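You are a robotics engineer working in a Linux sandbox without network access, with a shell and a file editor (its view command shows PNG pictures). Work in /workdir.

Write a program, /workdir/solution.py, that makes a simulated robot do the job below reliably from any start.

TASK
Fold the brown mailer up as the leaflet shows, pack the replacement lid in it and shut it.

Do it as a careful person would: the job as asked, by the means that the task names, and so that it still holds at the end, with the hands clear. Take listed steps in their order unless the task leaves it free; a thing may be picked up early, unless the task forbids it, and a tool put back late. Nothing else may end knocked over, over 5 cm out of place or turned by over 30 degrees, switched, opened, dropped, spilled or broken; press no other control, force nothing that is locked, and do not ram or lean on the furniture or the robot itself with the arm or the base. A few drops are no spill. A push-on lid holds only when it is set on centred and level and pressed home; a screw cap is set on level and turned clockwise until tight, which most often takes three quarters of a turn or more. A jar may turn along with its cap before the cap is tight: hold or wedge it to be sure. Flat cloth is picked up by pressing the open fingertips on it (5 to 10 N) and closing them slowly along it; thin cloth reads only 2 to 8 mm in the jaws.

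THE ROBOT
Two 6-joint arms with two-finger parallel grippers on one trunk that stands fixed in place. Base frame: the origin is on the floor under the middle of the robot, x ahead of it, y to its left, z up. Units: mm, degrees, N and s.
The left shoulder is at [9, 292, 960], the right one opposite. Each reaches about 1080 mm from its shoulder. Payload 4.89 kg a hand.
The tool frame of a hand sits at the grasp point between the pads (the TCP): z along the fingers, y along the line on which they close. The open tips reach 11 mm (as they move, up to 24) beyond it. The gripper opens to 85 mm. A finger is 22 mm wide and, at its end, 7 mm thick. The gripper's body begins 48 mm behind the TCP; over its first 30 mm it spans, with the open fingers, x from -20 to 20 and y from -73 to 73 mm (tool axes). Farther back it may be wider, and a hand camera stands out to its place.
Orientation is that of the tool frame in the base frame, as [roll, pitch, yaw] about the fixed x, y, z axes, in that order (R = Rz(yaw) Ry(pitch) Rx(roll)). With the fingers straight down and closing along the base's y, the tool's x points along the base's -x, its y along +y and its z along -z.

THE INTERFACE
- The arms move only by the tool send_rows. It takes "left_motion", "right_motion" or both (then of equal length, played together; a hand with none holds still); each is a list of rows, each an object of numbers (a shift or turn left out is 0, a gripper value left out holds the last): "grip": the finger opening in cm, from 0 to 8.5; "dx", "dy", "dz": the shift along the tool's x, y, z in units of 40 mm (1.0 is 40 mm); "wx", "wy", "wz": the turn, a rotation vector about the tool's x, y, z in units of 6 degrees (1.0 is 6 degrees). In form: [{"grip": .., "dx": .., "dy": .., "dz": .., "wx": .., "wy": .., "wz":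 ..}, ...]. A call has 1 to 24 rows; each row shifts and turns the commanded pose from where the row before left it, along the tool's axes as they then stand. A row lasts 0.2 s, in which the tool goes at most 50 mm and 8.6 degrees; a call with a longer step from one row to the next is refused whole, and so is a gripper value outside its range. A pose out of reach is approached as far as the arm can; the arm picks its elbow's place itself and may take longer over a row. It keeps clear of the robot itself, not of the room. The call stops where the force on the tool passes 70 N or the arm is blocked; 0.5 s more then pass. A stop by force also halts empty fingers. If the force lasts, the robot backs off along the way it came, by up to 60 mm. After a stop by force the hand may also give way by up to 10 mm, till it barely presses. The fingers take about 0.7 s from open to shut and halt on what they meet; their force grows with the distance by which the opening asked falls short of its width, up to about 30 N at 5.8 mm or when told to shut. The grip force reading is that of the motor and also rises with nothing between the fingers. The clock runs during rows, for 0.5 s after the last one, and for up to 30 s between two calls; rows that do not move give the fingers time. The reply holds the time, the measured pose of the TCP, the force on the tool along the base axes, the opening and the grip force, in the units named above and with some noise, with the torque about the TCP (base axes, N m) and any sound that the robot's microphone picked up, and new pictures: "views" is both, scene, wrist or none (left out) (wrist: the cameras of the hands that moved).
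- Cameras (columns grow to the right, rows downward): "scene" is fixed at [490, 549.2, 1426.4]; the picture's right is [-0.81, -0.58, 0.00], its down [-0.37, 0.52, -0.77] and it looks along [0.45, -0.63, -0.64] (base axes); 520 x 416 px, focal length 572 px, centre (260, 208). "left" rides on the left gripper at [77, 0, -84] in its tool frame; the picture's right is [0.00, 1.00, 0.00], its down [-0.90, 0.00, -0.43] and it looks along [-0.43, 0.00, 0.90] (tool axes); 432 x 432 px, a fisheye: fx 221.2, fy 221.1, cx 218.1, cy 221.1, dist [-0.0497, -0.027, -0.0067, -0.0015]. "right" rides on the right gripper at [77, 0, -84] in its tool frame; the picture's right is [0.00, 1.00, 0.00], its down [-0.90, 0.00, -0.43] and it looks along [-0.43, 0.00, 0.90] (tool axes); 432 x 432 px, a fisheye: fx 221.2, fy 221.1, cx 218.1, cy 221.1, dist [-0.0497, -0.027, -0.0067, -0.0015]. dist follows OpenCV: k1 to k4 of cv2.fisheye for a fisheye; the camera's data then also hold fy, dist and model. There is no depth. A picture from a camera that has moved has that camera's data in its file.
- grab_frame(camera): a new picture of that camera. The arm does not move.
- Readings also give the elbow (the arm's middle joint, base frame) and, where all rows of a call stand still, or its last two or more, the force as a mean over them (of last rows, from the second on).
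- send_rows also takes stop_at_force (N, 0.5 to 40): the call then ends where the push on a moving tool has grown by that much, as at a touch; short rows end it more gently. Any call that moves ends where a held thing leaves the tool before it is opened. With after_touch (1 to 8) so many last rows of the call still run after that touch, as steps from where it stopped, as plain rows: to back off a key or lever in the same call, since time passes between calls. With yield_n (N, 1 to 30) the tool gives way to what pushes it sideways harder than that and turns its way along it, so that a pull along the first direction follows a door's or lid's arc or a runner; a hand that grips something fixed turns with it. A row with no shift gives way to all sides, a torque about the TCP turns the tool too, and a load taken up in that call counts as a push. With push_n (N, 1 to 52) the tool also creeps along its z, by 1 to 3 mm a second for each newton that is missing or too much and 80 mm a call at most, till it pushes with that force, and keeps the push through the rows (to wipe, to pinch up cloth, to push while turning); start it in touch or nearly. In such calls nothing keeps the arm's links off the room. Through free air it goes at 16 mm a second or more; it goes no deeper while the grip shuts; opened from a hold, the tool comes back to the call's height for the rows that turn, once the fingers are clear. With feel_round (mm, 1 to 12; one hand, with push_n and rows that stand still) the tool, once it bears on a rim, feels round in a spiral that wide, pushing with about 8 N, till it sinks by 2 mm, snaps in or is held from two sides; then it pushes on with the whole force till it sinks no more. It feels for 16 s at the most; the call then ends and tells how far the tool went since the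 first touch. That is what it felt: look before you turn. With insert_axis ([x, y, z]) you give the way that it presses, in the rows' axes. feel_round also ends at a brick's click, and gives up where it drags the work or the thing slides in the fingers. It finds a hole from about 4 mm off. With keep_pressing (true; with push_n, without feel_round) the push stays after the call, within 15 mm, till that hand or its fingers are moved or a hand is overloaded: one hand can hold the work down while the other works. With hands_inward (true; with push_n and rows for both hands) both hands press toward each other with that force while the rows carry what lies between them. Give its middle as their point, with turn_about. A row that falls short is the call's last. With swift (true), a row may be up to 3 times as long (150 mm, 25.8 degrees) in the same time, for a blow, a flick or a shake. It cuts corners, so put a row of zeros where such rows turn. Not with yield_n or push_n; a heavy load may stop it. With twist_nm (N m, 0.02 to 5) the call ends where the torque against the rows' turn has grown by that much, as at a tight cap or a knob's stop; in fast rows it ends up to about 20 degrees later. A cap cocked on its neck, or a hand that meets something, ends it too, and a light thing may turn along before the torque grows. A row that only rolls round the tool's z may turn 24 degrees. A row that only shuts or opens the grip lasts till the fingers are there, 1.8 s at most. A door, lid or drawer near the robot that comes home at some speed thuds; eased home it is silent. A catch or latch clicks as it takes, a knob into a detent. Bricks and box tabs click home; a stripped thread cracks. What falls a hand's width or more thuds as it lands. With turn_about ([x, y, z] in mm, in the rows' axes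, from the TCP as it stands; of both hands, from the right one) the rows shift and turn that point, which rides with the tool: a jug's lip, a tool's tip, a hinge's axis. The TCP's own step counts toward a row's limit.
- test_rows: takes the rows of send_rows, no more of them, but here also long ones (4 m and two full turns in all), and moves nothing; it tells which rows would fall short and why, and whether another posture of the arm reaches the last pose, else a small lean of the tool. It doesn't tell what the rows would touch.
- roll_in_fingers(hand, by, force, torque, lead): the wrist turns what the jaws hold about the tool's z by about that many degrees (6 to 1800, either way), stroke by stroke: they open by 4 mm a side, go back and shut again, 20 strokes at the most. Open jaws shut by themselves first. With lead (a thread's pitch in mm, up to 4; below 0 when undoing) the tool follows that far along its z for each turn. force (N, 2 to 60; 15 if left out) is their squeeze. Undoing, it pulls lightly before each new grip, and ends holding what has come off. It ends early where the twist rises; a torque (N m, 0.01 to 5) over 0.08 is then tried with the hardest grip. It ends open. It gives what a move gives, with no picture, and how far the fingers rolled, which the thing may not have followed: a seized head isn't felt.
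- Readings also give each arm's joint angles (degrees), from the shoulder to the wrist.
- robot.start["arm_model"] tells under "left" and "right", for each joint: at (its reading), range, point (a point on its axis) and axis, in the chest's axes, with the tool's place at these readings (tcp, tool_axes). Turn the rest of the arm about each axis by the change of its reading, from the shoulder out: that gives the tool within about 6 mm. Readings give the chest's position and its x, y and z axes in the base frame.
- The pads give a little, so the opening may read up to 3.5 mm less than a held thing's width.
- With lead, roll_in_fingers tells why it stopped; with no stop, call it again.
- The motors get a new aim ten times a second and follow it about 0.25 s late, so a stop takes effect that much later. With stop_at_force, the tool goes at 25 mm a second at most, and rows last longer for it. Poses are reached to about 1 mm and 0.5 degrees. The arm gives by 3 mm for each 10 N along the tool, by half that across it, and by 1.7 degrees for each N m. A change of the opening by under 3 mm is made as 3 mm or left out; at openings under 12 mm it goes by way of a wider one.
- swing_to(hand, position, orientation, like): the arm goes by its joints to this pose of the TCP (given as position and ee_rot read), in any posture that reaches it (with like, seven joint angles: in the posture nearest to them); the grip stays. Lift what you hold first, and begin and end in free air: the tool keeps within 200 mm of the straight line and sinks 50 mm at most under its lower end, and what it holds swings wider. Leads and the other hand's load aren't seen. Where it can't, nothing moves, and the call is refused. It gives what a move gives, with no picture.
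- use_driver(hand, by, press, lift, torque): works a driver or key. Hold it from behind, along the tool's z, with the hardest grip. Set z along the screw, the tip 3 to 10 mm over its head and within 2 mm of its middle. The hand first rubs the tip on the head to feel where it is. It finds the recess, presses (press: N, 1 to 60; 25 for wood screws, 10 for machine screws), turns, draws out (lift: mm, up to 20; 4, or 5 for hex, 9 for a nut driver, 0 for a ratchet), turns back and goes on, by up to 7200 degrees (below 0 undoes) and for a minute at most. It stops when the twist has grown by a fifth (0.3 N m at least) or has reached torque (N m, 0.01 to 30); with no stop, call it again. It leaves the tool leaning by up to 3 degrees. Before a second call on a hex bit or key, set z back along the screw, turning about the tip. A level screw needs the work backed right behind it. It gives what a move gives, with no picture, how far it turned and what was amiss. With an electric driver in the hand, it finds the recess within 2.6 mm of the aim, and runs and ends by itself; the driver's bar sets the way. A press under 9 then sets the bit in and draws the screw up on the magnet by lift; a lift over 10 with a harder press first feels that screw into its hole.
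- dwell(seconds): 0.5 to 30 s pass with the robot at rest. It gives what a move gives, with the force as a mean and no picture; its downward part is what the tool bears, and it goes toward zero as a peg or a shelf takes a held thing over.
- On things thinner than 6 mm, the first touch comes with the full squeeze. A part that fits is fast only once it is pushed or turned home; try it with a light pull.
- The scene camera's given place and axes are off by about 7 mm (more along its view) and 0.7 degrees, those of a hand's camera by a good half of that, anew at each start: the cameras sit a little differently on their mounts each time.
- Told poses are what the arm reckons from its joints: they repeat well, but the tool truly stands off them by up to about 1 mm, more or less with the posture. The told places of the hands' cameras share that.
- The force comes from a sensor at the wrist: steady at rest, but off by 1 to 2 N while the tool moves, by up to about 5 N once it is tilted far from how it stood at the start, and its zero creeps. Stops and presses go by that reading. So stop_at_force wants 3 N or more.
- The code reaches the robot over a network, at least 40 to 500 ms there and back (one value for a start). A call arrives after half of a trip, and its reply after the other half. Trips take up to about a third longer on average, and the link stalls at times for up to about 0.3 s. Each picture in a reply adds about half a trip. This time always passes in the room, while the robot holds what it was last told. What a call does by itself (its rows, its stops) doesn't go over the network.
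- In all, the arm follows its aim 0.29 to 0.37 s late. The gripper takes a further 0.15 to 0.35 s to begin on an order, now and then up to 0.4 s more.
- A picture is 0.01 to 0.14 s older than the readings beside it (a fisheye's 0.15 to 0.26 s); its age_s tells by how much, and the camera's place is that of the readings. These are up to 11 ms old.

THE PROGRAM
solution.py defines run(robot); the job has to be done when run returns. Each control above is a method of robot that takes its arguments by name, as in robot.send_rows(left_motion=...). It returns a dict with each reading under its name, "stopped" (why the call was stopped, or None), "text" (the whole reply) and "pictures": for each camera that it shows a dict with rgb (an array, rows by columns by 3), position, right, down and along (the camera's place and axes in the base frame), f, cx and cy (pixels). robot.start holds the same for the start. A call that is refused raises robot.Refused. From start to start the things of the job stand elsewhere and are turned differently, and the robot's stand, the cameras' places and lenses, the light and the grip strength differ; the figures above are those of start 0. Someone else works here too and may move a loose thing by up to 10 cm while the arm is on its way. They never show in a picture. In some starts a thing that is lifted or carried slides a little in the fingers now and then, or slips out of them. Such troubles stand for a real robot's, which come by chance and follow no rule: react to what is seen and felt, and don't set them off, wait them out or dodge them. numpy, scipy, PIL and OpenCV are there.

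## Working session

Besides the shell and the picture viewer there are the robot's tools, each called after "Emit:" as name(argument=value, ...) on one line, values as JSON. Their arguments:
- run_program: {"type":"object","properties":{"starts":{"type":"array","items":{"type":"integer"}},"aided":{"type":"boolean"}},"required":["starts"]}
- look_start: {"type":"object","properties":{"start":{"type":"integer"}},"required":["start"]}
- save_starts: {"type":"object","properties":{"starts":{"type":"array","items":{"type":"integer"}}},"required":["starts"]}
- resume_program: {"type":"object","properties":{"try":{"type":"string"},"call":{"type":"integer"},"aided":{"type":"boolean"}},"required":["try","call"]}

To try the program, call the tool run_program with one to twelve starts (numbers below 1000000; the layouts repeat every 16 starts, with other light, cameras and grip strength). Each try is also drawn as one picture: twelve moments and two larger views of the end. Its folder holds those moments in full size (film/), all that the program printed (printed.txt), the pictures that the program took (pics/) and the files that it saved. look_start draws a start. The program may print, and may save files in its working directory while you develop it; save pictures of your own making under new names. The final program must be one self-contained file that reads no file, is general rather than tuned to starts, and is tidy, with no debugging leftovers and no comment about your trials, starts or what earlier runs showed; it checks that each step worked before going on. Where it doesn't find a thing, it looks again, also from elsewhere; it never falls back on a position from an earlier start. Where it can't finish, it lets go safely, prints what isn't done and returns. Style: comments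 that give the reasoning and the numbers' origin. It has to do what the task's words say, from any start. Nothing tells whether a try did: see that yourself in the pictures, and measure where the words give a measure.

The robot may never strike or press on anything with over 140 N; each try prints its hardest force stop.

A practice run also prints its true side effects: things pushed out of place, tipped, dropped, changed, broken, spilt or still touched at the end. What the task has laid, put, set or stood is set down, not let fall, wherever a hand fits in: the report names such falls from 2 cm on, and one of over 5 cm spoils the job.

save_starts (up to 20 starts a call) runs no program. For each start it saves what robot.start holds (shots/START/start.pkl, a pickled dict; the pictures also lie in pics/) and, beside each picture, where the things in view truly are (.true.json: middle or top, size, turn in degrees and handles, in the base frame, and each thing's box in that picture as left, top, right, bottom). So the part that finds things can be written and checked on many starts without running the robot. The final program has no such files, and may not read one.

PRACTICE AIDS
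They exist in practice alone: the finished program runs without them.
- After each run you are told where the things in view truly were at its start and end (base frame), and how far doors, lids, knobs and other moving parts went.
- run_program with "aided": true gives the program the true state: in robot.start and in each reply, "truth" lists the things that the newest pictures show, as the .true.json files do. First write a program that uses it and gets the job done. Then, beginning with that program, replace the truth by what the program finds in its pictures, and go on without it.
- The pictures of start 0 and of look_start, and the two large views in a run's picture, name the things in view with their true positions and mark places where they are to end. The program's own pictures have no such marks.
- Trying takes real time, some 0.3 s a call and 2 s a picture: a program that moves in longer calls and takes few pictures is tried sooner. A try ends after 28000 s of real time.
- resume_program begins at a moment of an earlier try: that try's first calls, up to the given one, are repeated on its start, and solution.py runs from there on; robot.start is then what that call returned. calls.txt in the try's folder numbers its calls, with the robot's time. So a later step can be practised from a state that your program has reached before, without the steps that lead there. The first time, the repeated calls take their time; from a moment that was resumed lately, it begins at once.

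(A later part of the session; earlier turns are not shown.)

```bash
cd /workdir && sed -n 420,720p src/d_job.py
```

```text
        self.mark(f'{name} held')
        self.hands[s].work(way[:back_to:-1], 15)

    def overfold(self, s, name, R, x, y, first, last):
        """Folds the front or back wall far past upright, so that it springs back to upright.

        From 135 degrees on the ears bear on the side walls and have to be bent back.  That takes some 20 N,
        under which the arm gives, so the last part goes by the measured pose.
        """
        hand, angles = self.hands[s], steps(first, last, 6)
        way = [(pushing(name, {name: a}, R, x, y), R) for a in angles]
        hand.work(way)
        down = placed(name, {name: last})[0] @ Z
        for _ in range(6):
            missing = min((way[-1][0] - hand.true_tip) @ down, 0.4 * (30 + hand.force @ down))
            hand.work([(hand.tip + 0.7 * missing * down, R)] * 8, 3)
        self.mark(f'{name} held {hand.true_tip} {way[-1][0]}')
        return [pose for pose, a in zip(way, angles) if a > 72][::-1]

    def pinch_flap(self, x):
        """Gets the flap, which lies flat on the table, upright between the fingers; False if it slipped away."""
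        hand, R = self.near, leaning(7, Y, self.m * X)  # at 7 degrees the inner finger clears the card
        crease, outward = vec(x, FLAP_Y, 0), R[:, 1] * np.sign(R[1, 1])

        def arc(start, angle, rise):
            """The flap's edge sticks to the pad, so the hand has to go round the crease with it."""
            arm = vec(0, FLAP_END - FLAP_Y, 0) if rise else start + hand.opening / 2 * outward - crease
            arm = turn(X, rise) @ arm
            hand.work([(start + turn(X, a) @ arm - arm, R) for a in steps(0, angle, 5)], 2)

        # First the very tip, riding on the table, lifts the edge and leaves the flap ajar.
        start = vec(x, FLAP_END + 7, 8) - 15 * outward
        hand.travel((start + 100 * Z, R, 30), (start, R))
        if not hand.feel(-14 * Z, 4):
            raise Trouble('the table was not felt')
        hand.shift(-0.3 * Z)
        if hand.bear(-Y, 9, 22):
            self.mark('edge')
            arc(hand.tip, 55, 0)
            self.note(self.robot.dwell(seconds=3))
            self.mark('flap lifted')
        # Then the middle of the pad takes it further, and shutting the fingers sets it upright.
        start = vec(x, FLAP_END + 8, 4) - 28 * outward
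        hand.travel((vec(x, FLAP_END - 18, 52), R), (start + 55 * Z, R, 56), (start, R))
        if hand.bear(-Y, 3.5, 24):
            self.mark('edge 2')
            arc(hand.tip, 38, 20)
            self.mark('flap up')
            tip = crease + R[:, 2] / R[2, 2] * (hand.tip[2] - 3)
            hand.work([(tip, R, 30)] * 3 + [(tip, R, 0)] * 5)
            self.mark('flap gripped')
            if hand.read('gripper_width') > 1.5:
                return True
        hand.work([(hand.tip + 60 * Z, R, 30)], 10)
        return False

    def pull_up_back(self):
        """Swings the pinched flap over the back crease with a light pull, which keeps the lid in line."""
        hand, hinge = self.near, vec(self.near.tip[0], BACK_Y, CARD / 2)
        held = (hand.tip[2] - CARD / 2) / -hand.axes[2, 2]
        radius, rest = hand.tip[1] + held * hand.axes[1, 2] - BACK_Y, hand.force * [0, 0, 1]

        def pose(angle):
            R = leaning(7 - angle / 8, Y, self.m * X)
            return hinge + radius * turn(X, angle) @ Y - held * R[:, 2], R

        for angle in range(0, 120, 15):
            pull = (rest - hand.force) @ turn(X, angle) @ Y
            radius += np.clip(0.5 * (3.5 - pull), -4, 1.2)
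            hand.work([pose(angle + a) for a in (5, 10, 15)], 10)
        self.note(self.robot.dwell(seconds=7))
        self.mark(f'chain {pull:.1f} {radius:.1f}')
        hand.work([pose(a) for a in steps(115, 80, 10)], 15)
        hand.grip(40)
        hand.sync()
        hand.shift(45 * Z, 20)

    def raise_back(self):
        m, hand = self.m, self.near
        way = unit(self.toward_arm(-m, 0 * Z) - Y)
        self.hold_base(-m, -m * 15, -5, leaning(55, way, way))
        if self.folds.get('back', 0) < 45:
            if not any(self.pinch_flap(x) for x in (0, 25, -25, 0)):
                raise Trouble('the flap could not be lifted off the table')
            self.pull_up_back()
        self.mark('chain free')
        R = leaning(32, Y, m * X)
        hand.travel((vec(m * 60, 150, 265), leaning(0, Y, m * X), 0), (vec(m * 60, 235, 200), leaning(5, Y, m * X)),
                    (vec(m * 20, 215, 60), leaning(18, Y, m * X)), (vec(m * 20, 120, 35), R))
        back = self.overfold(m, 'back', R, m * 20, BACK_Y + 45, 60, 153)
        hand.work(back + [(vec(m * 20, 100, 50), R)], 15)
        self.mark('back done')
        hand.travel((vec(m * 60, 140, 60), R), (vec(m * 220, 130, 200), leaning(10, Y, m * X)))
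        self.rest(m)
        self.let_go_base(-m)

    def raise_front(self):
        m, hand = self.m, self.far
        self.hold_base(m, m * 45, 24, leaning(30, vec(m, -0.6, 0), -Y))
        R, x, y = leaning(45, -Y, -Y), -m * 40, FRONT_Y - 45
        first = pushing('front', {}, R, x, y)
        hand.travel((first + vec(0, -45, 60), R, 0), (first + vec(0, -45, -3), R), (first + vec(0, 0, -3), R))
        back = self.overfold(-m, 'front', R, x, y, 0, 149)
        hand.work(back + [(back[-1][0] - 60 * R[:, 2], R)], 15)
        self.mark('front done')
        self.rest(-m)
        self.let_go_base(m)

    def worker(self, side):
        """The hand that can lean out over that side: its own, unless that arm is at full stretch already."""
        return side if self.bench.into(self.arm_base(side))[1] > -700 else -side

    def steady_base(self, s, x):
        """Hand s holds the base down, from over the front wall."""
        self.hold_base(s, x, 27, leaning(42, -Y, -Y))

    def square_wall(self, s, name, R, x, y):
        """Folding the ears leaves their wall leaning out; pushes it back until the ears stand on the base."""
        hand = self.hands[s]
        start, end = (pushing(name, {name: angle}, R, x, y) for angle in (62, 104))
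        hand.travel((start, R))
        if not hand.feel(end - start, 3.5):
            raise Trouble(f'the {name} wall was not felt')
        self.mark(f'{name} squared {hand.true_tip} {pushing(name, {name: 92}, R, x, y)}')
        hand.work([(start, R)], 6)

    def fold_ears(self, side, last):
        s = self.worker(side)
        hand, mirror = self.hands[s], vec(side, 1, 1)

        def axes(lean, toward, camera=-100):
            return leaning(lean, mirror * [*heading(toward), 0], mirror * [*heading(camera), 0])

        def pose(x, y, z, *tilt):
            return vec(x, y, z) * mirror, axes(*tilt)

        def on_ear(wall, angle, *tilt):
            """The push starts low and far out: higher up it would tilt the wall in, and dig the ear into the side panel."""
            name, R = (f'{wall} ear', side), axes(*tilt)
            x, y = np.interp(angle, [45, 90], [131, 127]), np.interp(angle, [45, 90], [71, 78])
            folds = {wall: np.interp(angle, [90, 150], [89, 81]), name: angle}  # past 90 degrees it leans the wall out
            return pushing(name, folds, R, side * x, y if wall == 'back' else -y), R

        waiting = pose(160, -20, 270, 20, 0, -80)
        hand.travel((*waiting, 0))
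        self.steady_base(-s, -side * (38 if side == self.m else 70))  # the far side's ears come first
        tilt = 15 if s == side == self.m else 28, 10, -63  # the near arm is folded up tightly on its own side
        hand.travel(pose(150, -60, 130, *tilt), pose(152, -95, 70, *tilt), pose(140, -106, 30, *tilt),
                    pose(118, -106, 20, *tilt))
        self.sweep(s, 'front ear', [on_ear('front', a, *tilt) for a in steps(-32, 154, 8)], 13)
        self.mark('front ear done')
        if last:
            hand.travel(pose(118, -45, 85, *tilt), pose(85, -90, 80, *tilt))
            self.square_wall(s, 'front', axes(*tilt), side * 74, FRONT_Y - 44)
            hand.travel(pose(85, -90, 85, *tilt))
        # The hand's lean swings round with the back ear, and its narrow side faces the wing above it.
        camera = (0, -62) if s == side else (-170, -102)
        hand.travel(pose(140, -30, 100, 25, 0, -90), pose(168, 30, 90, 28, 0, camera[0]),
                    pose(160, 75, 50, 32, 10, camera[0]), pose(146, 104, 28, 36, 25, camera[0]),
                    pose(120, 104, 22, 42, 32, camera[0]))
        marks = -20, 10, 45, 85, 150
        self.sweep(s, 'back ear', [on_ear('back', a, np.interp(a, [60, 150], [42, 32]),
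                                          np.interp(a, marks, [30, 18, -4, -25, -32]), np.interp(a, [50, 130], camera))
                                   for a in steps(-32, 154, 8)], 13)
        hand.work([pose(135, 15, 60, 30, -5, camera[1]), pose(150, -10, 120, 22, 0, -90)], 15)
        self.mark('back ear done')
        if last:
            around = [pose(215, 20, 130, 10, 0, -60), pose(215, 170, 110, 12, 60, -10), pose(150, 195, 50, 22, 85, 0),
                      pose(45, 165, 32, 28, 90, 0), pose(40, 112, 30, 42, 90, 0)]
            hand.travel(*around)
            self.square_wall(s, 'back', around[-1][1], side * 40, BACK_Y + 35)
            hand.travel(*around[::-1])
        hand.travel(waiting)
        self.let_go_base(-s)
        self.rest(s)

    def raise_side(self, side):
        """Lifts an outer side wall by its front edge, where that overhangs the table."""
        way = vec(-0.3 * side, -1, 0) if side == self.m else -Y  # keeps the near wrist off its own shoulder
        hand, name, R = self.hands[side], ('outer', side), leaning(36, way, -Y)
        first = pushing(name, {}, R, side * 135, -57)
        waiting = first + vec(0, -10, 130), leaning(25, way, -Y)
        hand.travel((*waiting, 0))
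        self.steady_base(-side, -side * 36)
        hand.travel((first + vec(0, -22, 30), R), (first + vec(0, -18, -3), R), (first - 3 * Z, R))
        self.sweep(side, 'side wall', [(pushing(name, {name: a}, R, side * 135, -57), R) for a in steps(0, 90, 6)], 5)
        hand.shift(-25 * Y, 15)
        self.mark('outer done')
        hand.travel(waiting)
        self.let_go_base(-side)
        self.rest(side)

    def grip_wall(self, s, side):
        """Hand s takes a finished side wall from above; the shutting jaws also draw the box square."""
        hand, R = self.hands[s], leaning(30, -Y, -Y)
        tip = vec(side * 90, 8, 36)
        hand.travel((tip - 130 * R[:, 2], R, 40))
        self.confirm_box(s)
        hand.travel((tip, R))
        hand.work([(tip, R, 0)] * 2)
        if not 6 < hand.read('gripper_width') < 13:
            raise Trouble('the side wall is not between the fingers')

    def let_go_wall(self, s):
        hand = self.hands[s]
        hand.work([(hand.tip, hand.axes, 40)])
        hand.sync()
        hand.shift(-130 * hand.axes[:, 2], 30)
        self.rest(s)

    def roll_side(self, side, second):
        """Rolls the inner wall over the ears and latches its tabs in the base."""
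        s = self.worker(side)
        hand, mirror = self.hands[s], vec(side, 1, 1)

        def pad(at, x, z, lean, width):
            """The inner (at = -1) or outer (at = 1) pad's tip at x, z."""
            across = vec(np.cos(np.radians(lean)), 0, -np.sin(np.radians(lean)))
            return (vec(x, 0, z) - at * width / 2 * across) * mirror, leaning(lean, side * X, -Y), width

        def roll_over():
            """The inner finger gets under the slanting, straight wall, stands it up and lays its upper half level."""
            hand.travel(pad(-1, 222, 150, 10, 46), pad(-1, 222, 45, 10, 46))
            hand.work([pad(-1, *p, 46) for p in ((180, 48, 12), (160, 75, 16), (140, 92, 22), (122, 100, 26), (101, 101, 30))])
            hand.work([pad(-1, x, z, 30, 46) for x, z in ((85, 101), (70, 95), (60, 82), (56, 66))], 5)

        def catch_again():
            """A wall that has sprung back is a hook: the outer pad stands it up under the inner finger."""
            hand.travel(pad(1, 185, 130, 20, 70), pad(1, 165, 25, 40, 70))
            hand.work([pad(1, 112, 25, 40, 70), pad(1, 101, 33, 38, 66), pad(1, 95.5, 40, 32, 52)], 5)

        waiting = pad(-1, 150, 270, 12, 46)
        hand.travel(waiting)
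        if second:
            self.grip_wall(-s, -side)
        else:
            self.steady_base(-s, -side * 38)
        for entry in (roll_over, catch_again, catch_again):
            self.clicks = 0
            entry()
            self.mark('inner level')
            for z, lean, width in ((32, 25, 46), (24, 20, 42), (16, 13, 37), (12, 6, 32)):
                hand.work([pad(1, 95.5, z + 3, lean, width)] * 2 + [pad(1, 95.5, z, lean, width)], 3, 2)
            self.mark('inner down')
            # The tabs now meet the base.  Pinched right behind them they slide on, and prise the top strip up.
            for z in np.arange(12, 19, 0.7):
                width = float(hand.read('gripper_width'))
                if width < 12:
                    break
                tip, R, _ = pad(1, 96.5, z, 0, width - 2)
                hand.work([(tip, R, max(width - 6, 0))] * 4, 3, 2)
            self.mark('tabs over')
            hand.work([pad(-1, 87, 20, -2, 24), pad(-1, 87, 29, -2, 24)], 2)
            if self.clicks < 2:  # the inner pad alone wipes down the wall, and so draws the tabs into their slots
                hand.bear(side * X, 12, 16)
                hand.shift(-19 * Z, 2)
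            self.mark('tabs in')
            hand.work([pad(-1, 80, 12, 0, 24), pad(-1, 78, 80, 0, 24)], 12)
            R = leaning(-6, side * X, -Y)
            for y in (0, -28, 28):
                hand.travel((vec(side * 86, y, 82), R, 0), (vec(side * 86, y, 70), R))
                hand.feel(-14 * Z, 3)
                hand.bear(-Z, 18, 14)
                self.mark(f'pressed {self.clicks}')
                hand.shift(25 * Z)
                if self.clicks != 1:
                    break
            hand.travel(waiting)
            if self.clicks >= 2:
                break
        else:
            raise Trouble('the tabs of a side wall did not click home')
        if second:
            self.let_go_wall(-s)
        else:
            self.let_go_base(-s)
        self.rest(s)

    def fold_wing(self, side):
        """One finger sweeps the wing round, the other comes behind the lid, and the jaws squeeze the two together."""
        s = self.worker(side)
        hand, (Q, t) = self.hands[s], placed('lid', {'back': 89, 'lid': -6})

        def pose(angle, behind=None, out=0):
            """The front pad's leading corner is 40 mm out on the wing, 52 mm above the lid's crease."""
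            lean = np.radians(np.interp(angle, [20, 110], [25, 47]))  # the palm has to pass the lid's edge
            along = -vec(side * np.sin(lean), np.cos(lean), 0)  # in the flat blank's axes
            inward = vec(-side * np.cos(lean), np.sin(lean), 0)
            R = Q @ np.column_stack([inward, np.cross(along, inward), along])
            x, z = turn(Z, angle)[:2, :2] @ [40, -CARD / 2] + [WING_X + out, CARD / 2]
            width = 54 if behind is None else z + behind
            return Q @ (vec(side * x, LID_Y + 52, z - width / 2) - 11 * inward) + t, R, width

        waiting = vec(side * 200, 80, 250), leaning(15, side * X, -side * X), 54
        hand.travel(waiting)
        self.steady_base(-s, -side * 12)
        start = pose(-45)
        hand.travel((start[0] + vec(side * 40, 0, 70), *start[1:]), start)
        hand.work([pose(a) for a in steps(-45, 45, 10)], 6)
        self.mark('wing half')
        hand.work([pose(a) for a in steps(45, 92, 10)], 6)
```

```bash
cd /workdir && sed -n 720,1000p src/d_job.py
```

```text
        hand.work([pose(a) for a in steps(45, 92, 10)], 6)
        self.mark('wing square')
        squeeze = [pose(*p) for p in ((100, 6), (112, 2), (125, 1), (138, 0), (150, 0), (161, 0))]
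        hand.work(squeeze, 4)
        self.note(self.robot.dwell(seconds=9))
        self.mark('wing held')
        hand.work([pose(125, 3), pose(100, 8), pose(75), pose(60, out=30)], 8)
        self.mark('wing done')
        hand.travel(waiting)
        self.let_go_base(-s)
        self.rest(s)

    def fold_flap(self):
        """Pinches the flap from above and folds it; the lid leans back meanwhile, as the hand cannot turn that far."""
        m, hand = self.m, self.near

        def pose(lid, flap, width, above=24):
            Q, t = placed('flap', {'back': 89, 'lid': lid, 'flap': flap})
            R = Q @ np.column_stack([m * X, np.cross(-Y, m * X), -Y])
            return Q @ vec(m * 40, FLAP_Y + above, CARD / 2) + t, R, width

        waiting = pose(-6, 3, 60, 95)
        hand.travel(waiting)
        self.grip_wall(-m, -m)
        hand.travel(pose(-6, self.folds['flap'], 60, 95), pose(-6, self.folds['flap'], 60))
        hand.work([pose(-6, 3, 0)] * 2)
        if not 1 < hand.read('gripper_width') < 5:
            raise Trouble('the flap is not between the fingers')
        self.mark('flap pinched')
        hand.work([pose(-6 - 60 * k, 3 + 113 * k, 0) for k in steps(0, 1, 0.08)], 6)
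        self.note(self.robot.dwell(seconds=9))
        self.mark('flap held')
        hand.work([pose(-66 + 74 * k, 116 - 70 * k, 0) for k in steps(0, 1, 0.08)], 6)
        self.note(self.robot.dwell(seconds=8))  # just past upright, the lid forgets that it was bent back
        self.mark('flap eased')
        hand.work([pose(-2, 54, 0), pose(-2, 54, 40), pose(-2, 54, 40, 80)], 10)
        self.mark('flap done')
        hand.travel(waiting)
        inward = SHUTTING_DEPTH - self.box_on_bench()[1]
        self.far.work([(self.far.tip + inward * Y, self.far.axes)] * 2, 4)
        self.box = self.box.moved(0, inward)
        self.let_go_wall(-m)
        self.rest(m)

    def packed(self):
        """Whether the last pictures show the lid in the box; until it has been lifted, white there is only glare."""
        return self.item_lifted and min(item_in_box(view, self.box) for view in self.views) > 0.5

    def pack_item(self):
        R = leaning(17, -Y, -Y)  # leaning, the hand passes under the flap
        for tries in range(6):
            if self.packed():
                return
            s = self.find_item()
            if s is None and self.item_felt_in:  # glare may also hide it; it was felt going down, and is nowhere else
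                return
            if s is None:
                raise Trouble('the replacement lid was not found')
            hand, side = self.hands[s], np.sign(self.box.into(self.item.origin)[0])
            if s != self.m:  # leaning inward keeps the far arm's forearm off the wall
                angles = -60, -75, -45, -90, -30, -105, -15, 0
            elif side != s:  # leaning outward lifts the wrist of an arm that reaches across the box over the flap
                angles = 30, 15, 45, 0, 60, -15, 75, -30, 90, -45, -60
            else:
                angles = 0, 15, -15, 30, -30, -45, -60, -75, -90
            held = self.take_item(s, 17, [turn(Z, -self.m * a) @ -Y for a in angles], 8 + 8 * tries)
            if held is not None:
                # It is carried low, and over the table all the way; it comes in from the side, in front of the wing.
                (x, y, z), place, self.item_lifted = hand.tip, vec(0, -1, CARD) - R @ held, True
                rise, passing = (14, R) if side == s else (23, leaning(0, Y, -Y))
                beside = vec(side * np.clip(abs(x), 200, 280), y, z + rise)
                way = [(vec(x, y, z + rise), hand.axes), (beside, hand.axes), (beside, passing),
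                       (vec(side * 190, -10, z + rise), passing), (place + vec(side * 180, -15, 76), R)]
                if hand.follow(way, 15, 5, carrying=True):
                    self.carry_item(s, [])
                elif self.box_in_place(s):
                    inward = (side * 145, -43, 76), (0, -43, 76), (0, -12, 74), (0, -5, 45), (0, 0, 14)
                    self.item_felt_in = self.carry_item(s, [(place + p, R) for p in inward], ITEM_WIDTH + 14, vec(0, -60, 130))
                else:
                    self.carry_item(s, way[::-1])
            self.rest(s)
            self.find_box({})
            self.reseat_box()
            self.mark(f'item in box {[item_in_box(view, self.box) for view in self.views]}')
        if not self.packed():
            raise Trouble('the replacement lid could not be put in the box')

    def lid_pose(self, ajar, flap, on_flap=0.0):
        """The point of the outer face that far along the flap from its crease, with the lid ajar by that angle."""
        return on_panel('flap', {'back': 90, 'lid': 90 - ajar, 'flap': flap}, 0, FLAP_Y + on_flap, 0)

    def lower_lid(self):
        """Brings the lid down with the flap outside, so that it stays half shut.

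        The fingertips bear on the flap next to its crease, so steeply that the box neither slides nor tips.
        """
        hand, R = self.near, leaning(0, Y, -Y)

        def pose(ajar):
            """The tips' front edge is on the flap; when that has come level, they cover the ridge."""
            edge, ridge = self.lid_pose(ajar, 62, 12.5), self.lid_pose(ajar, 0)
            return vec(0, min(edge[1] + 10, ridge[1] + (-2 if ajar < 62 else 9)), max(edge[2], ridge[2] + 1)), R

        first = pose(104)[0]
        hand.travel((first + 100 * Z, R, 0))
        self.confirm_box(self.m)
        hand.travel((first + 15 * Z, R))
        hand.work([pose(a) for a in steps(104, 60, 5)], 5)
        self.mark('lid 60')
        hand.work([pose(a) for a in steps(60, 5, 5)], 5)
        self.note(self.robot.dwell(seconds=9))
        self.mark('lid 14')
        hand.work([pose(a) for a in steps(5, 55, 8)], 6)
        hand.shift(60 * Z, 20)
        self.mark('lid lowered')

    def tuck_flap(self):
        """One hand backs the box; the edge of the other's front pad curls the flap in over the front wall."""
        m, back, front = self.m, self.near, self.far
        R = leaning(18, vec(m * 0.82, 0.57, 0), m * X)  # leaning aside keeps its elbow off the other wrist
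        points = finger_points(0) @ R.T
        stop = vec(0, BACK_Y - 1, 46) - min(points[points[:, 2] < 14], key=lambda p: p[1])
        around = [(stop + vec(m * 30, 30, 160), R), (stop + 20 * Y + 20 * Z, R), (stop + 8 * Y, R), (stop, R)]
        back.travel(around[0])
        self.confirm_box(m)
        back.travel(*around[1:])
        self.mark('backed')
        R = leaning(25, -Y, -Y)

        def pose(ajar, flap):
            """The backstop has pushed the box 2 mm forward, and its back wall in by a degree."""
            folds = {'back': 91, 'lid': 89 - ajar, 'flap': flap}
            return on_panel('flap', folds, 0, FLAP_Y + 32, 0) - 2 * Y + 11 * R[:, 0], R

        def on_lid(ajar):
            return on_panel('lid', {'back': 90, 'lid': 90 - ajar}, 0, FLAP_Y - 8, 0) - 10 * R[:, 0], R

        aside = vec(-m * 150, -110, 190), R, 36
        front.travel(aside)
        ajar, flap = 89 - self.folds['lid'], self.folds['flap']
        if flap < 85:  # else it is inside already
            # The pads stick where they first touch, so they come in square to the flap as it stands.
            first = pose(ajar, flap - 25)
            front.travel((first[0] + vec(-m * 90, -20, 10), R), first)
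            front.work([pose(*p) for p in ((ajar, flap), (35, max(flap, 63)), (33, 76), (32, 86), (32, 97), (31, 110))], 2.5)
            # Its edge passes the wall's top at 28 degrees ajar.  Only friction draws it down from there, which holds
            # best while the flap is still being bent; then it is let out against the wall.
            front.work([pose(*p) for p in ((27, 117), (23, 114), (19, 106))], 2.5)
            self.mark('curled')
            front.shift(-30 * Y, 4)
        # This way round, the fingers also clear a flap that has sprung out again.
        front.work([(vec(0, -92, 148), R), (vec(0, -25, 141), R), on_lid(40)], 20)
        self.mark('tucked')
        front.work([on_lid(a) for a in steps(40, 5, 5)], 5)
        self.mark('nearly shut')
        front.feel(-18 * Z, 4)
        self.mark(f'touch {front.true_tip - on_lid(0)[0]}')
        front.bear(-Z, 6, 10)
        self.note(self.robot.dwell(seconds=9))
        self.mark(f'pressed {front.true_tip - on_lid(0)[0]}')
        front.shift(15 * Z, 3)
        self.mark('released')
        front.work([(front.tip + vec(0, -10, 80), R), aside], 30)
        self.rest(-m)
        back.travel(*around[::-1])
        self.rest(m)

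    # ------------------------------------------------------------ the whole

    def plan(self):
        """The leaflet's steps: (what, method, arguments, {fold: (angle that it should leave, tolerance)})."""
        m = self.m

        def sides(part, angle, tolerance, which=(-1, 1)):
            return {(part, s): (angle, tolerance) for s in which}

        def ears(s, wall):
            return {**sides('front ear', 89, 25, [s]), **sides('back ear', 89, 25, [s]), 'front': wall, 'back': wall}

        def rolled(s):
            return {('outer', s): (90, 5), ('top', s): (95, 8), ('inner', s): (85, 8), 'front': (89.5, 4), 'back': (89.5, 4)}

        return [
            ('raising the back wall', self.raise_back, [],
             {'back': (88, 12), 'lid': (-9, 16), 'flap': (3, 20), **sides('back ear', -22, 25)}),
            ('raising the front wall', self.raise_front, [], {'front': (88, 12), **sides('front ear', -22, 25)}),
            ('folding the first ears in', self.fold_ears, [-m, False], ears(-m, (81, 16))),
            ('folding the other ears in', self.fold_ears, [m, True], ears(m, (89, 8))),
            *[('raising a side wall', self.raise_side, [s], sides('outer', 46, 14, [s])) for s in (m, -m)],
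            *[('rolling a side wall in', self.roll_side, [s, s == m], rolled(s)) for s in (-m, m)],
            *[('folding a wing', self.fold_wing, [s], sides('wing', 95, 16, [s])) for s in (-m, m)],
            ('folding the tuck flap', self.fold_flap, [], {'lid': (-5, 16), 'flap': (54, 16)}),
            ('packing the replacement lid', self.pack_item, [], {}),
            ('lowering the lid', self.lower_lid, [], {'lid': (50, 14), 'flap': (66, 20)}),
            ('tucking the flap in', self.tuck_flap, [], {'lid': (91, 6), 'flap': (88, 20)}),
        ]

    def back_off(self):
        """Lets go of the card and draws both hands back along their fingers."""
        for hand in self.hands.values():
            width = float(hand.read('gripper_width'))
            if width > hand.opening + 1:
                hand.grip(min(width + 20, 85))
        for s, hand in self.hands.items():
            hand.sync()
            if hand.tip[2] < 200:
                clear = hand.tip - 140 * hand.axes[:, 2]
                hand.follow([(clear, hand.axes), (vec(*clear[:2], max(clear[2], 230)), hand.axes)], 10)
            if self.bench:
                self.rest(s)

    def prepare(self):
        """Brings the blank to the bench, and the replacement lid out of its way."""
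        self.park_item()
        self.place_blank()
        if self.park_item():
            self.place_blank()

    def reseat_box(self):
        """Puts a box that has strayed back on the bench: the flat blank by pushes, later on by its front wall."""
        depth = SHUTTING_DEPTH * (self.aims.get('flap', [0])[0] > 30)
        for _ in range(3):
            x, y, yaw = self.box_on_bench() - [0, depth, 0]
            if abs(x) < 35 and abs(y) + 2.4 * abs(yaw) < (40 if ('outer', -self.m) in self.aims else 18):
                return
            self.mark(f'trouble strayed {x:.0f} {y:.0f} {yaw:.0f}')
            if max(self.folds.get('back', 0), self.folds.get('flap', 0)) < 10:
                self.prepare()
            elif 'front' in self.aims and self.folds['lid'] < 20:
                hand, R = self.near, leaning(0, Y, self.m * X)
                tip = on_panel('front', self.folds, self.m * 40, FRONT_Y - 24)
                hand.travel((tip + 150 * Z, R, 30), (tip + 50 * Z, R))
                if not hand.feel(-50 * Z, 4):
                    hand.work([(tip, R, 0)] * 2)
                    self.box = self.bench.moved(0, depth)
                    hand.work([(tip, R)] * 2, 5, 2)
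                hand.work([(hand.tip, R, 30), (hand.tip + 150 * Z, R)], 20)
            else:
                return
            self.find_box({})

    def carry_out(self, what, step, how, aims):
        """Does a step, and does it again unless the pictures then show its folds at their aims."""
        for _ in range(4):
            try:
                self.reseat_box()
                step(*how)
                done = self.find_box(aims)
            except Trouble as trouble:
                print(f'While {what}: {trouble}.')
                self.mark(f'trouble {trouble}')
                self.back_off()
                # Ears and the packing do not show in the box's outline, so they are done again in any case.
                done = self.find_box(aims) and step not in (self.fold_ears, self.pack_item)
            self.done(what, aims, done)  # DEV
            if done:
                return self.aims.update(aims)
            print(f'{what.capitalize()} has not worked yet.')
        raise Trouble('it failed four times')

    def finish(self):
        self.to_do = ['bringing the blank to the edge of the table'] + [what for what, *_ in self.plan()]
        self.survey()
        self.prepare()
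        self.match_arms()
        for step in self.plan():
            del self.to_do[0]
            self.carry_out(*step)


def run(robot):
    job = Job(robot)
    try:
        job.finish()
    except Exception as trouble:  # whatever it was, the hands have to let go
        print(f'Stopped: {trouble}.  Not done: {"; ".join(job.to_do)}.')
        try:
            job.back_off()
        except (Trouble, robot.Refused) as trouble:
            print(f'The hands may not be clear: {trouble}.')
```

```bash
cd /workdir && cat dev.py rec.py chk.py; cat solution.py; cat my/solution_full_dev.py; cat oddities build; cat edit1.py | head -30
```

```text
import sys,glob,pickle
sys.path.insert(0,'/workdir')
for f in sorted(glob.glob('/workdir/src/*.py')): exec(compile(open(f).read(),f,'exec'))
np.set_printoptions(precision=1, suppress=True, linewidth=200)
def log(*a):
    with open('log.txt','a') as f: print(*a,file=f)
NAMES={'front wall':'front','back wall':'back','lid':'lid','tuck flap':'flap'}
for w,s in (('left',-1),('right',1)):
    for a,b in (('front ear','front ear'),('back ear','back ear'),('lid wing','wing'),('outer wall','outer'),('wall top','top'),('inner wall','inner')): NAMES[w+' '+a]=(b,s)
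def short(k): return k if isinstance(k,str) else 'LxR'[k[1]+1]+''.join(w[0] for w in k[0].split())
def truth_of(rep):
    tr=rep.get('truth') or []
    if isinstance(tr,dict): tr=tr.get('things',[])
    return {t['name'].replace('brown mailer ',''):t for t in tr}
def true_frame(T,ang):
    A=[];Bp=[]
    for n,k in NAMES.items():
        if n not in T: continue
        par=PANELS[k][0]; ok=True; q=par
        while q!='base':
            ok&=q in ang; q=PANELS[q][0]
        if not ok or (not isinstance(k,str) and k[0] in('front ear','back ear','wing')): continue
        A.append(on_panel(par,ang,*PANELS[k][1])[:2]); Bp.append(T[n]['pivot'][:2])
    m=T.get('brown mailer')
    if m is None and len(A)<2: return None
    y0=0
    if m: A.append([0,0]); Bp.append(m['centre'][:2]); y0=m['yaw']
    A=np.array(A);Bp=np.array(Bp,float)
    def res(v):
        r=(A@turn(Z,v[2])[:2,:2].T+v[:2]-Bp).ravel()
        return np.append(r,wrap(v[2]-y0) if m else 0)
    return Frame(*least_squares(res,[*Bp.mean(0),y0]).x)
class Dev(Job):
    quiet=(); only=()
    brief=('push from','survey','flat ','item ','gain')
    def __init__(s,robot):
        s.T={}; s.ang={}; s.n=0; s.data=[]; s.states={}; s.recent=set(); s.k=0; s.carrying=False
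        super().__init__(robot); s.note(robot.start); s.n=0
    def note(s,rep):
        s.n+=1
        T=truth_of(rep)
        for nm in ('replacement lid',):
            if nm in T and nm in s.T and np.linalg.norm(np.subtract(T[nm]['centre'],s.T[nm]['centre']))>8 and not s.carrying and T[nm]['centre'][2]<757: log('   MOVED',nm,s.T[nm]['centre'],T[nm]['centre'])
        if 'replacement lid' in T and s.carrying==1: s.carrying=False
        if T: s.recent|=set(T); s.T.update(T); s.fresh=T; s.ang.update({NAMES[n]:t['now'] for n,t in T.items() if n in NAMES})
        if rep.get('stopped') and 'changed by as much' not in rep['stopped'] and (s.carrying or 'held thing left' not in rep['stopped']): log('   STOP',rep['stopped'][:120])
        for l in rep.get('text','').split('\n'):
            if any(w in l.lower() for w in ('sound','click','thud','short','heard')): log('   TEXT',l[:160])
        return super().note(rep)
    def truth(s,cams=('scene','left','right')):
        T={}
        for c in cams:
            rep=s.note(s.robot.grab_frame(camera=c)); T.update(truth_of(rep))
        return T,{NAMES[n]:t['now'] for n,t in T.items() if n in NAMES}
    def mark(s,what):
        if any(q in what for q in s.quiet) or (s.only and not any(q in what for q in s.only)): return
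        if any(q in what for q in s.brief): return log('#%d'%s.n,what)
        T,ang=s.truth(); f=true_frame(T,ang)
        off='' if f is None else '%s %.1f'%(s.box.into(f.origin)[:2],wrap(f.yaw-s.box.yaw))
        tl=T.get('brown mailer',{}).get('tilt',0)
        log('#%d %s: off %s%s |'%(s.n,what,off,' tilt %d z%s'%(tl,[T[k]['pivot'][2] for k in('front wall','back wall','left outer wall','right outer wall') if k in T]) if tl else ''),' '.join('%s=%.0f'%(short(k),v) for k,v in sorted(ang.items(),key=lambda kv:short(kv[0])) if abs(v)>1.5),'|',
            ' '.join('%s F%s w%.1f'%(h.name[0],np.round(h.force).astype(int),h.read('gripper_width')) for h in s.hands.values()))
    def record(s,tag,views):
        f=true_frame({k:v for k,v in s.T.items() if k in s.recent},s.ang)
        s.data.append(dict(tag=tag,views=[(v.name,v.picture) for v in views],box=f and (*f.origin[:2],f.yaw),prior=(*s.box.origin[:2],s.box.yaw),folds=dict(s.ang),fresh=[NAMES[k] for k in s.recent if k in NAMES],item=s.T.get('replacement lid'),mounts=dict(s.mounts)))
        pickle.dump(s.data,open('data.pkl','wb'))
    def find_box(s,aims):
        s.recent=set(); prior=s.box
        try: return super().find_box(aims)
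        finally:
            s.record('box',s.views); s.data[-1].update(prior=(*prior.origin[:2],prior.yaw),aims=aims,known=dict(s.aims)); pickle.dump(s.data,open('data.pkl','wb'))
    def done(s,what,new,ok):
        k=s.k
        d=s.data[-1]; f=Frame(*d['box']) if d['box'] else None
        log('#%d %s %d %s | m %s | err %s | bench %s |'%(s.n,'DONE' if ok else 'FAILED',k,what[:14],' '.join('%.2f'%f.match for f in s.fits),f and np.append(f.into(s.box.origin)[:2],wrap(s.box.yaw-f.yaw)),np.append(s.bench.into(s.box.origin)[:2],wrap(s.box.yaw-s.bench.yaw))),
            ' '.join('%s=%.0f(%s)'%(short(n),s.folds[n],'%.0f'%s.ang[n] if n in d['fresh'] else '?') for n in new))
        s.k+=bool(ok); s.state(s.k)
    def fold(s,first):
        s.k=first
        for st in s.plan()[:first]: s.aims.update(st[3])
        if not s.views: s.views=[s.view('scene')]
        for st in s.plan()[first:]: s.carry_out(*st)
    def state(s,k):
        s.states[s.n]=dict(k=k,box=(*s.box.origin[:2],s.box.yaw),bench=(*s.bench.origin[:2],s.bench.yaw),item=(*s.item.origin[:2],s.item.yaw),m=s.m,end=s.table_end,mounts=dict(s.mounts),error=s.far.error,folds=dict(s.folds))
        pickle.dump(s.states,open('states.pkl','wb'))
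    def match_arms(s):
        super().match_arms(); log('#%d READY bench'%s.n,s.bench.origin,s.bench.yaw); s.state(0)
    def restore(s,run,n):
        d=pickle.load(open(f'/workdir/runs/{run}/states.pkl','rb'))[n]
        s.box,s.bench,s.item=(Frame(*d[k]) for k in('box','bench','item')); s.m=d['m']; s.table_end=d.get('end',830 if s.bench.yaw<-60 else 380); s.mounts=d['mounts']; s.far.error=d['error']; s.folds=d['folds']; s.far.sync(); s.n=n; s.to_do=['']*20
        return d['k']
    def carry_item(s,*a):
        s.carrying=2; r=super().carry_item(*a); s.carrying=1; return r
    def pack_item(s):
        super().pack_item(); t=s.T['replacement lid']; f=true_frame(s.T,s.ang)
        log('   packed',f.into([*t['centre']])[:2],round(wrap(t['yaw']-f.yaw)))
    def item_in_place(s,h):
        r=super().item_in_place(h)
        if not r: log('   item not in place')
        return r
    def item_off(s):
        t=s.T.get('replacement lid')
        if not t: return None
        f=Frame(*t['centre'][:2],t['yaw']).moved(7); return np.append(f.into(s.item.origin)[:2],wrap(s.item.yaw-f.yaw))
    def find_item(s):
        r=super().find_item(); r and log('   item',s.item_off(),'at',s.bench.into(s.item.origin)[:2]); return r
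    def measure_item(s,h):
        r=super().measure_item(h)
        if not r: log('   meas',r,s.item_off())
        return r
def probe(j,hand,tip,R,w=0):
    p,R0=hand.aim; Re=j.box.axes@R; pe=j.box.out(tip)-Re[:,2]*tip_length(w)
    row=dict(zip(('dx','dy','dz','wx','wy','wz'),map(float,[*R0.T@(pe-p)/40,*np.degrees(Rotation.from_matrix(R0.T@Re).as_rotvec())/6])))
    return j.robot.test_rows(**{hand.name+'_motion':[row]})['text'],pe,Re
def shove(j,dx,dy,dyaw,k):
    """test helper: really displaces the box while the job's belief stays."""
    j.aims={}
    for st in j.plan()[:k]: j.aims.update(st[3])
    old=j.box; hand,R=j.near,leaning(0,Y,j.m*X)
    tip=on_panel('front',j.folds,j.m*30,FRONT_Y-24)
    hand.travel((tip+150*Z,R,40),(tip,R)); hand.work([(tip,R,0)]*2)
    j.box=old.moved(dx,dy,dyaw); hand.work([(tip,R)]*2,5,2)
    hand.work([(hand.tip,R,40),(hand.tip+150*Z,R)],20); j.box=old; j.rest(j.m); j.mark('shoved')
# records the commanded poses of each step, in the box frame
from dev import *
STANDS={'A':Frame(625,250,-90),'B':Frame(587,364,-45),'C':Frame(559,327,-45)}
class Fake:
    def __init__(s,k):
        s.start=pickle.load(open('/workdir/shots/%d/start.pkl'%k,'rb')); s.out=[]
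        s.P={h:[np.array(s.start[h+'_position'],float),Rotation.from_euler('xyz',s.start[h+'_ee_rot'],degrees=True).as_matrix(),85.] for h in('left','right')}
    def reply(s,stopped=None):
        r={'stopped':stopped,'text':''}
        for h,(p,R,w) in s.P.items():
            r[h+'_position']=p.copy(); r[h+'_ee_rot']=Rotation.from_matrix(R).as_euler('xyz',degrees=True); r[h+'_gripper_width']=max(w,9 if p[2]<820 else 3); r[h+'_ft_force']=[0,0,0]
        return r
    def dwell(s,seconds): return s.reply()
    def send_rows(s,left_motion=None,right_motion=None,**o):
        for h,rows in(('left',left_motion),('right',right_motion)):
            if not rows: continue
            if o.get('stop_at_force',9)<8: rows=rows[:max(1,len(rows)//2)]
            for i,r in enumerate(rows):
                p,R,w=s.P[h]; d=np.array([r.get(k,0) for k in('dx','dy','dz')])*40
                s.P[h]=[p+R@d,R@Rotation.from_rotvec(np.radians([6*r.get(k,0) for k in('wx','wy','wz')])).as_matrix(),r.get('grip',w/10)*10]
                s.out.append((h,*s.P[h]))
        return {**s.reply('touch' if o.get('stop_at_force',9)<8 else None),'text':'heard: click, click'}
class Rec(Job):
    def view(s,c): return None
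    def box_in_place(s,h): return True
def record(st,box=(0,0,0)):
    """{(step, hand): [(p, R, w)]} in the base frame"""
    r=Fake(0 if st=='A' else 3); j=Rec(r); j.bench=STANDS[st]; j.box=j.bench.moved(*box); j.table_end=840 if st=='A' else 380
    j.rest(1); j.rest(-1); out={}
    def bear(h,way,f,limit): h.shift(way*limit*.4); return True
    for h in j.hands.values(): h.bear=lambda *a,h=h:bear(h,*a)
    for k,(what,step,how,aims) in enumerate(j.plan()):
        r.out=[]
        if k!=11: step(*how)
        j.aims.update(aims); j.folds={n:a for n,(a,t) in j.aims.items()}
        j.look_at_box(k==13); j.rest(j.m)
        for h in('left','right'):
            P=[o[1:] for o in r.out if o[0]==h]; Q=P[:1]
            for o in P:
                if np.linalg.norm(o[0]-Q[-1][0])+4*np.degrees(Rotation.from_matrix(o[1].T@Q[-1][1]).magnitude())>30: Q.append(o)
            if Q: out[k,h]=Q
    return out,j
def rows_from(pose,way):
    p,R=pose; rows=[]
    for q,S,w in way:
        rows.append(dict(zip(('dx','dy','dz','wx','wy','wz'),map(float,[*R.T@(q-p)/40,*np.degrees(Rotation.from_matrix(R.T@S).as_rotvec())/6])))); p,R=q,S
    return rows
if __name__=='__main__':
    o,j=record('C'); print({k:len(v) for k,v in o.items()},sum(map(len,o.values())))
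# offline checks: reach, arm-arm, gripper vs panels
import kin
from dev import *
STANDS={'A':Frame(625,250,-90),'B':Frame(587,364,-45),'C':Frame(559,327,-45)}
def boxpts(x0,x1,y0,y1,b0,b1,st=4):
    g=np.array(np.meshgrid(steps(x0,x1,st),steps(y0,y1,st),steps(b0,b1,st))).reshape(3,-1).T
    m=(g[:,0]==x0)|(g[:,0]==x1)|(g[:,1]==y0)|(g[:,1]==y1)|(g[:,2]==b0)|(g[:,2]==b1)
    return g[m]*[1,1,-1]
def cloud(w):
    """gripper surface points in tool axes from the tips; dict part->points"""
    t=tip_length(w); out={}
    f=[]
    for b in np.arange(0,39,1.5):
        th=np.interp(b,[0,5,8,38],[6.5,7,13,13])
        for sy in(-1,1):
            for x in np.linspace(-11,11,9):
                for y in np.linspace(0,th,5): f.append([x,sy*(w/2+y),-b])
    out['fing']=np.array(f); f=[]
    for b in np.arange(39,t+100,3):
        hw=np.interp(b,[38,48,t+68,t+80,t+100],[w/2+13,w/2+30,65+w/10,65,43])
        for sy in(-1,1):
            for x in np.linspace(-19.5,19.5,7)*min(1,.6+(b-39)/30):
                for y in np.linspace(w/2 if b<t+52 else 0,hw,9): f.append([x,sy*y,-b])
    out['link']=np.array(f)
    a=np.radians(np.arange(0,360,10)); out['body']=np.array([[40*np.cos(q),42*np.sin(q),-b] for q in a for b in np.arange(t+80,t+200,6)])
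    out['box']=boxpts(-58,-30,-17,17,t+85,t+130,6); out['cam']=boxpts(40,100,-15,15,t+80,t+115,6)
    return out
def gaps(tip,R,w,folds,skip=()):
    res=[]
    for part,P in cloud(w).items():
        W=tip+P@R.T
        for n,p in PANELS.items():
            if n in skip: continue
            Q,t=placed(n,folds); L=(W-t)@Q
            d=depth_in(p[3],L[:,:2]); dz=np.abs(L[:,2]-1.5)-1.5
            g=np.where((d>0)&(dz<0),-np.minimum(d,3),np.hypot(np.maximum(-d,0),np.maximum(dz,0))).min()
            res.append((g,part,short(n)))
    return sorted(res)
def arm(st,s,tip,R,w=0,box=None):
    b=STANDS[st] if box is None else STANDS[st].moved(*box); Rw=b.axes@R
    return kin.ik('left' if s<0 else 'right',b.out(tip)-Rw[:,2]*tip_length(w),Rw)
def wallB(A):
    return min(WALL[0]-max(a@unit([1,-1,0]),b@unit([1,-1,0]))-r for a,b,r,n in A['caps'])
WALL=[516]
def show(tag,s,tip,R,w=0,folds=None,other=None,skip=(),box=None):
    o='%-14s %s '%(tag,np.round(tip).astype(int))
    for st in 'AB':
        A=arm(st,s,tip,R,w,box)
        if A is None or 'caps' not in A: o+='| %s FAR %s '%(st,A and round(A['L'])); continue
        o+='| %s%s L%d q7 %d low %d'%(st,'' if A['ok'] else '!',A['L'],A['q7'],kin.low(A)[0])
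        if st=='B' and s>0: o+=' wall %d'%wallB(A)
        if other is not None:
            Bq=arm(st,-s,*other,box=box)
            if Bq and 'caps' in Bq: c=kin.clear(A,Bq); o+=' cl %d %s/%s'%c
        o+=' '
    if folds is not None: o+='| '+' '.join('%s-%s %.0f'%(p,n,g) for g,p,n in gaps(tip,R,w,folds,skip)[:3])
    print(o)
def az(a,s=1): return vec(s*np.cos(np.radians(a)),np.sin(np.radians(a)),0)
from scipy.spatial import cKDTree
import functools
cloud=functools.lru_cache(None)(cloud)
def allpts(tip,R,w): return tip+np.vstack(list(cloud(w).values()))[::2]@R.T
def armclear(A,B):
    hand=('link','fing','cam','w3')
    return min((kin.segd(a,b,c,d)-r-q,n,m) for a,b,r,n in A['caps'] for c,d,q,m in B['caps'] if not(n in hand[:3] and m in hand) and not (m in hand[:3] and n in hand))
def score(s,tip,R,w,folds,other,skip=(),tree=None,stands='AB',box=None):
    """dict of margins (mm-like)"""
    m={}
    for st in stands:
        A=arm(st,s,tip,R,w,box)
        if A is None or 'caps' not in A: return {'reach'+st:-99}
        m['far'+st]=(810-A['L'])/2; m['near'+st]=(A['L']-155)/2; m['q7'+st]=(165-abs(A['q7'])); m['low'+st]=kin.low(A)[0]
        if st=='B': m['wall']=wallB(A)/2
        if other is not None:
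            Bq=arm(st,-s,*other,box=box); c=armclear(A,Bq); m['arms%s %s/%s'%(st,c[1],c[2])]=c[0]/2
    if other is not None:
        tree=tree or cKDTree(allpts(*other)); m['hands']=tree.query(allpts(tip,R,w),distance_upper_bound=120)[0].min()/2
    if folds is not None:
        for g,p,n in gaps(tip,R,w,folds):
            if n in skip and p=='fing': continue
            m[p+'-'+n]=g*1.5; break
    return m
def worst(m,n=3): return ' '.join('%s=%.0f'%(k,v) for k,v in sorted(m.items(),key=lambda kv:kv[1])[:n])
import sys; sys.path.insert(0,'/workdir')
from rec import *
def test(robot,j,h,way):
    bad=[]; why=set()
    for i in range(0,len(way),22):
        try: t=robot.test_rows(**{h+'_motion':rows_from(j.hands[-1 if h=='left' else 1].aim,way[i:i+22])})['text']
        except robot.Refused as e: why.add('refused'); continue
        m=re.search(r'short: row ([\d, ]+) \(row \d+: ([^;]*);',t)
        if m: bad+=[i+int(n)-1 for n in m.group(1).split(',')]; why.add(m.group(2)[-12:])
    return bad,why
def run(robot):
    j=Job(robot); res={}
    for st in 'CBA':
        for off in ((-30,-6,0),(-15,-6,0),(0,-6,0),(15,-6,0),(15,6,0),(35,6,0)):
            o,jj=record(st,off); res[st,off]={}
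            for (k,h),way in o.items():
                bad,why=test(robot,j,h,way)
                if bad or why:
                    b=jj.bench.moved(*off); tips=[np.round(b.into(way[i][0]+way[i][1][:,2]*tip_length(way[i][2]))).astype(int) for i in bad]
                    log(st,off,k,h,len(bad),why,*tips[::max(1,len(tips)//3)][:4]); res[st,off][k,h]=[way[i] for i in bad]
    pickle.dump(res,open('res.pkl','wb'))
import sys; sys.path.insert(0,'/workdir')
from dev import *
def run(robot):
    j=Dev(robot); j.quiet=('flat 1','item close 1','item 1'); j.only=('survey','item ','flat','trouble','push from')
    try: j.finish()
    except Trouble as e:
        log('TROUBLE',e); j.mark('trouble')
#!/bin/bash
# oddities N: what was unusual in the last N runs, and their last step
for d in $(ls -d /workdir/runs/*/ | tail -${1:-1}); do echo "== $(basename $d) $(cat $d/printed.txt | head -3)"; grep -E 'FAILED|trouble|TROUBLE|MOVED|STOP|packed|DONE 13' $d/log.txt | cut -c1-200; done
#!/usr/bin/env python3
# src/*.py -> my/solution_final.py (self-contained, without the development hooks); with an argument also -> solution.py
import glob,re,sys,shutil
s=''.join(open(f).read() for f in sorted(glob.glob('/workdir/src/*.py')))
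s=s.replace("    def mark(self, what):\n        pass\n\n","")
s=re.sub(r'^ *self\.mark\(.*\)\n','',s,flags=re.M)
s=re.sub(r'^.*# DEV\n','',s,flags=re.M)
s=re.sub(r'\n{4,}','\n\n\n',s)
s=re.sub(r'(?<!\n)\n\n(# -{60,})',r'\n\n\n\1',s)
assert 'mark(' not in s
compile(s,'x','exec')
open('/workdir/my/solution_final.py','w').write(s)
if sys.argv[1:]: shutil.copy('/workdir/my/solution_final.py','/workdir/solution.py')
print(s.count('\n'),'lines; longest',max(map(len,s.split('\n'))))
import re
def sub(path,old,new,n=1):
    s=open(path).read(); assert s.count(old)>=1,(path,old); assert n==0 or s.count(old)==n,(s.count(old),old); open(path,'w').write(s.replace(old,new))
def between(path,a,b,new):
    s=open(path).read(); i=s.index(a); k=s.index(b,i); open(path,'w').write(s[:i]+new+s[k:])
V,J='src/c_vision.py','src/d_job.py'
```

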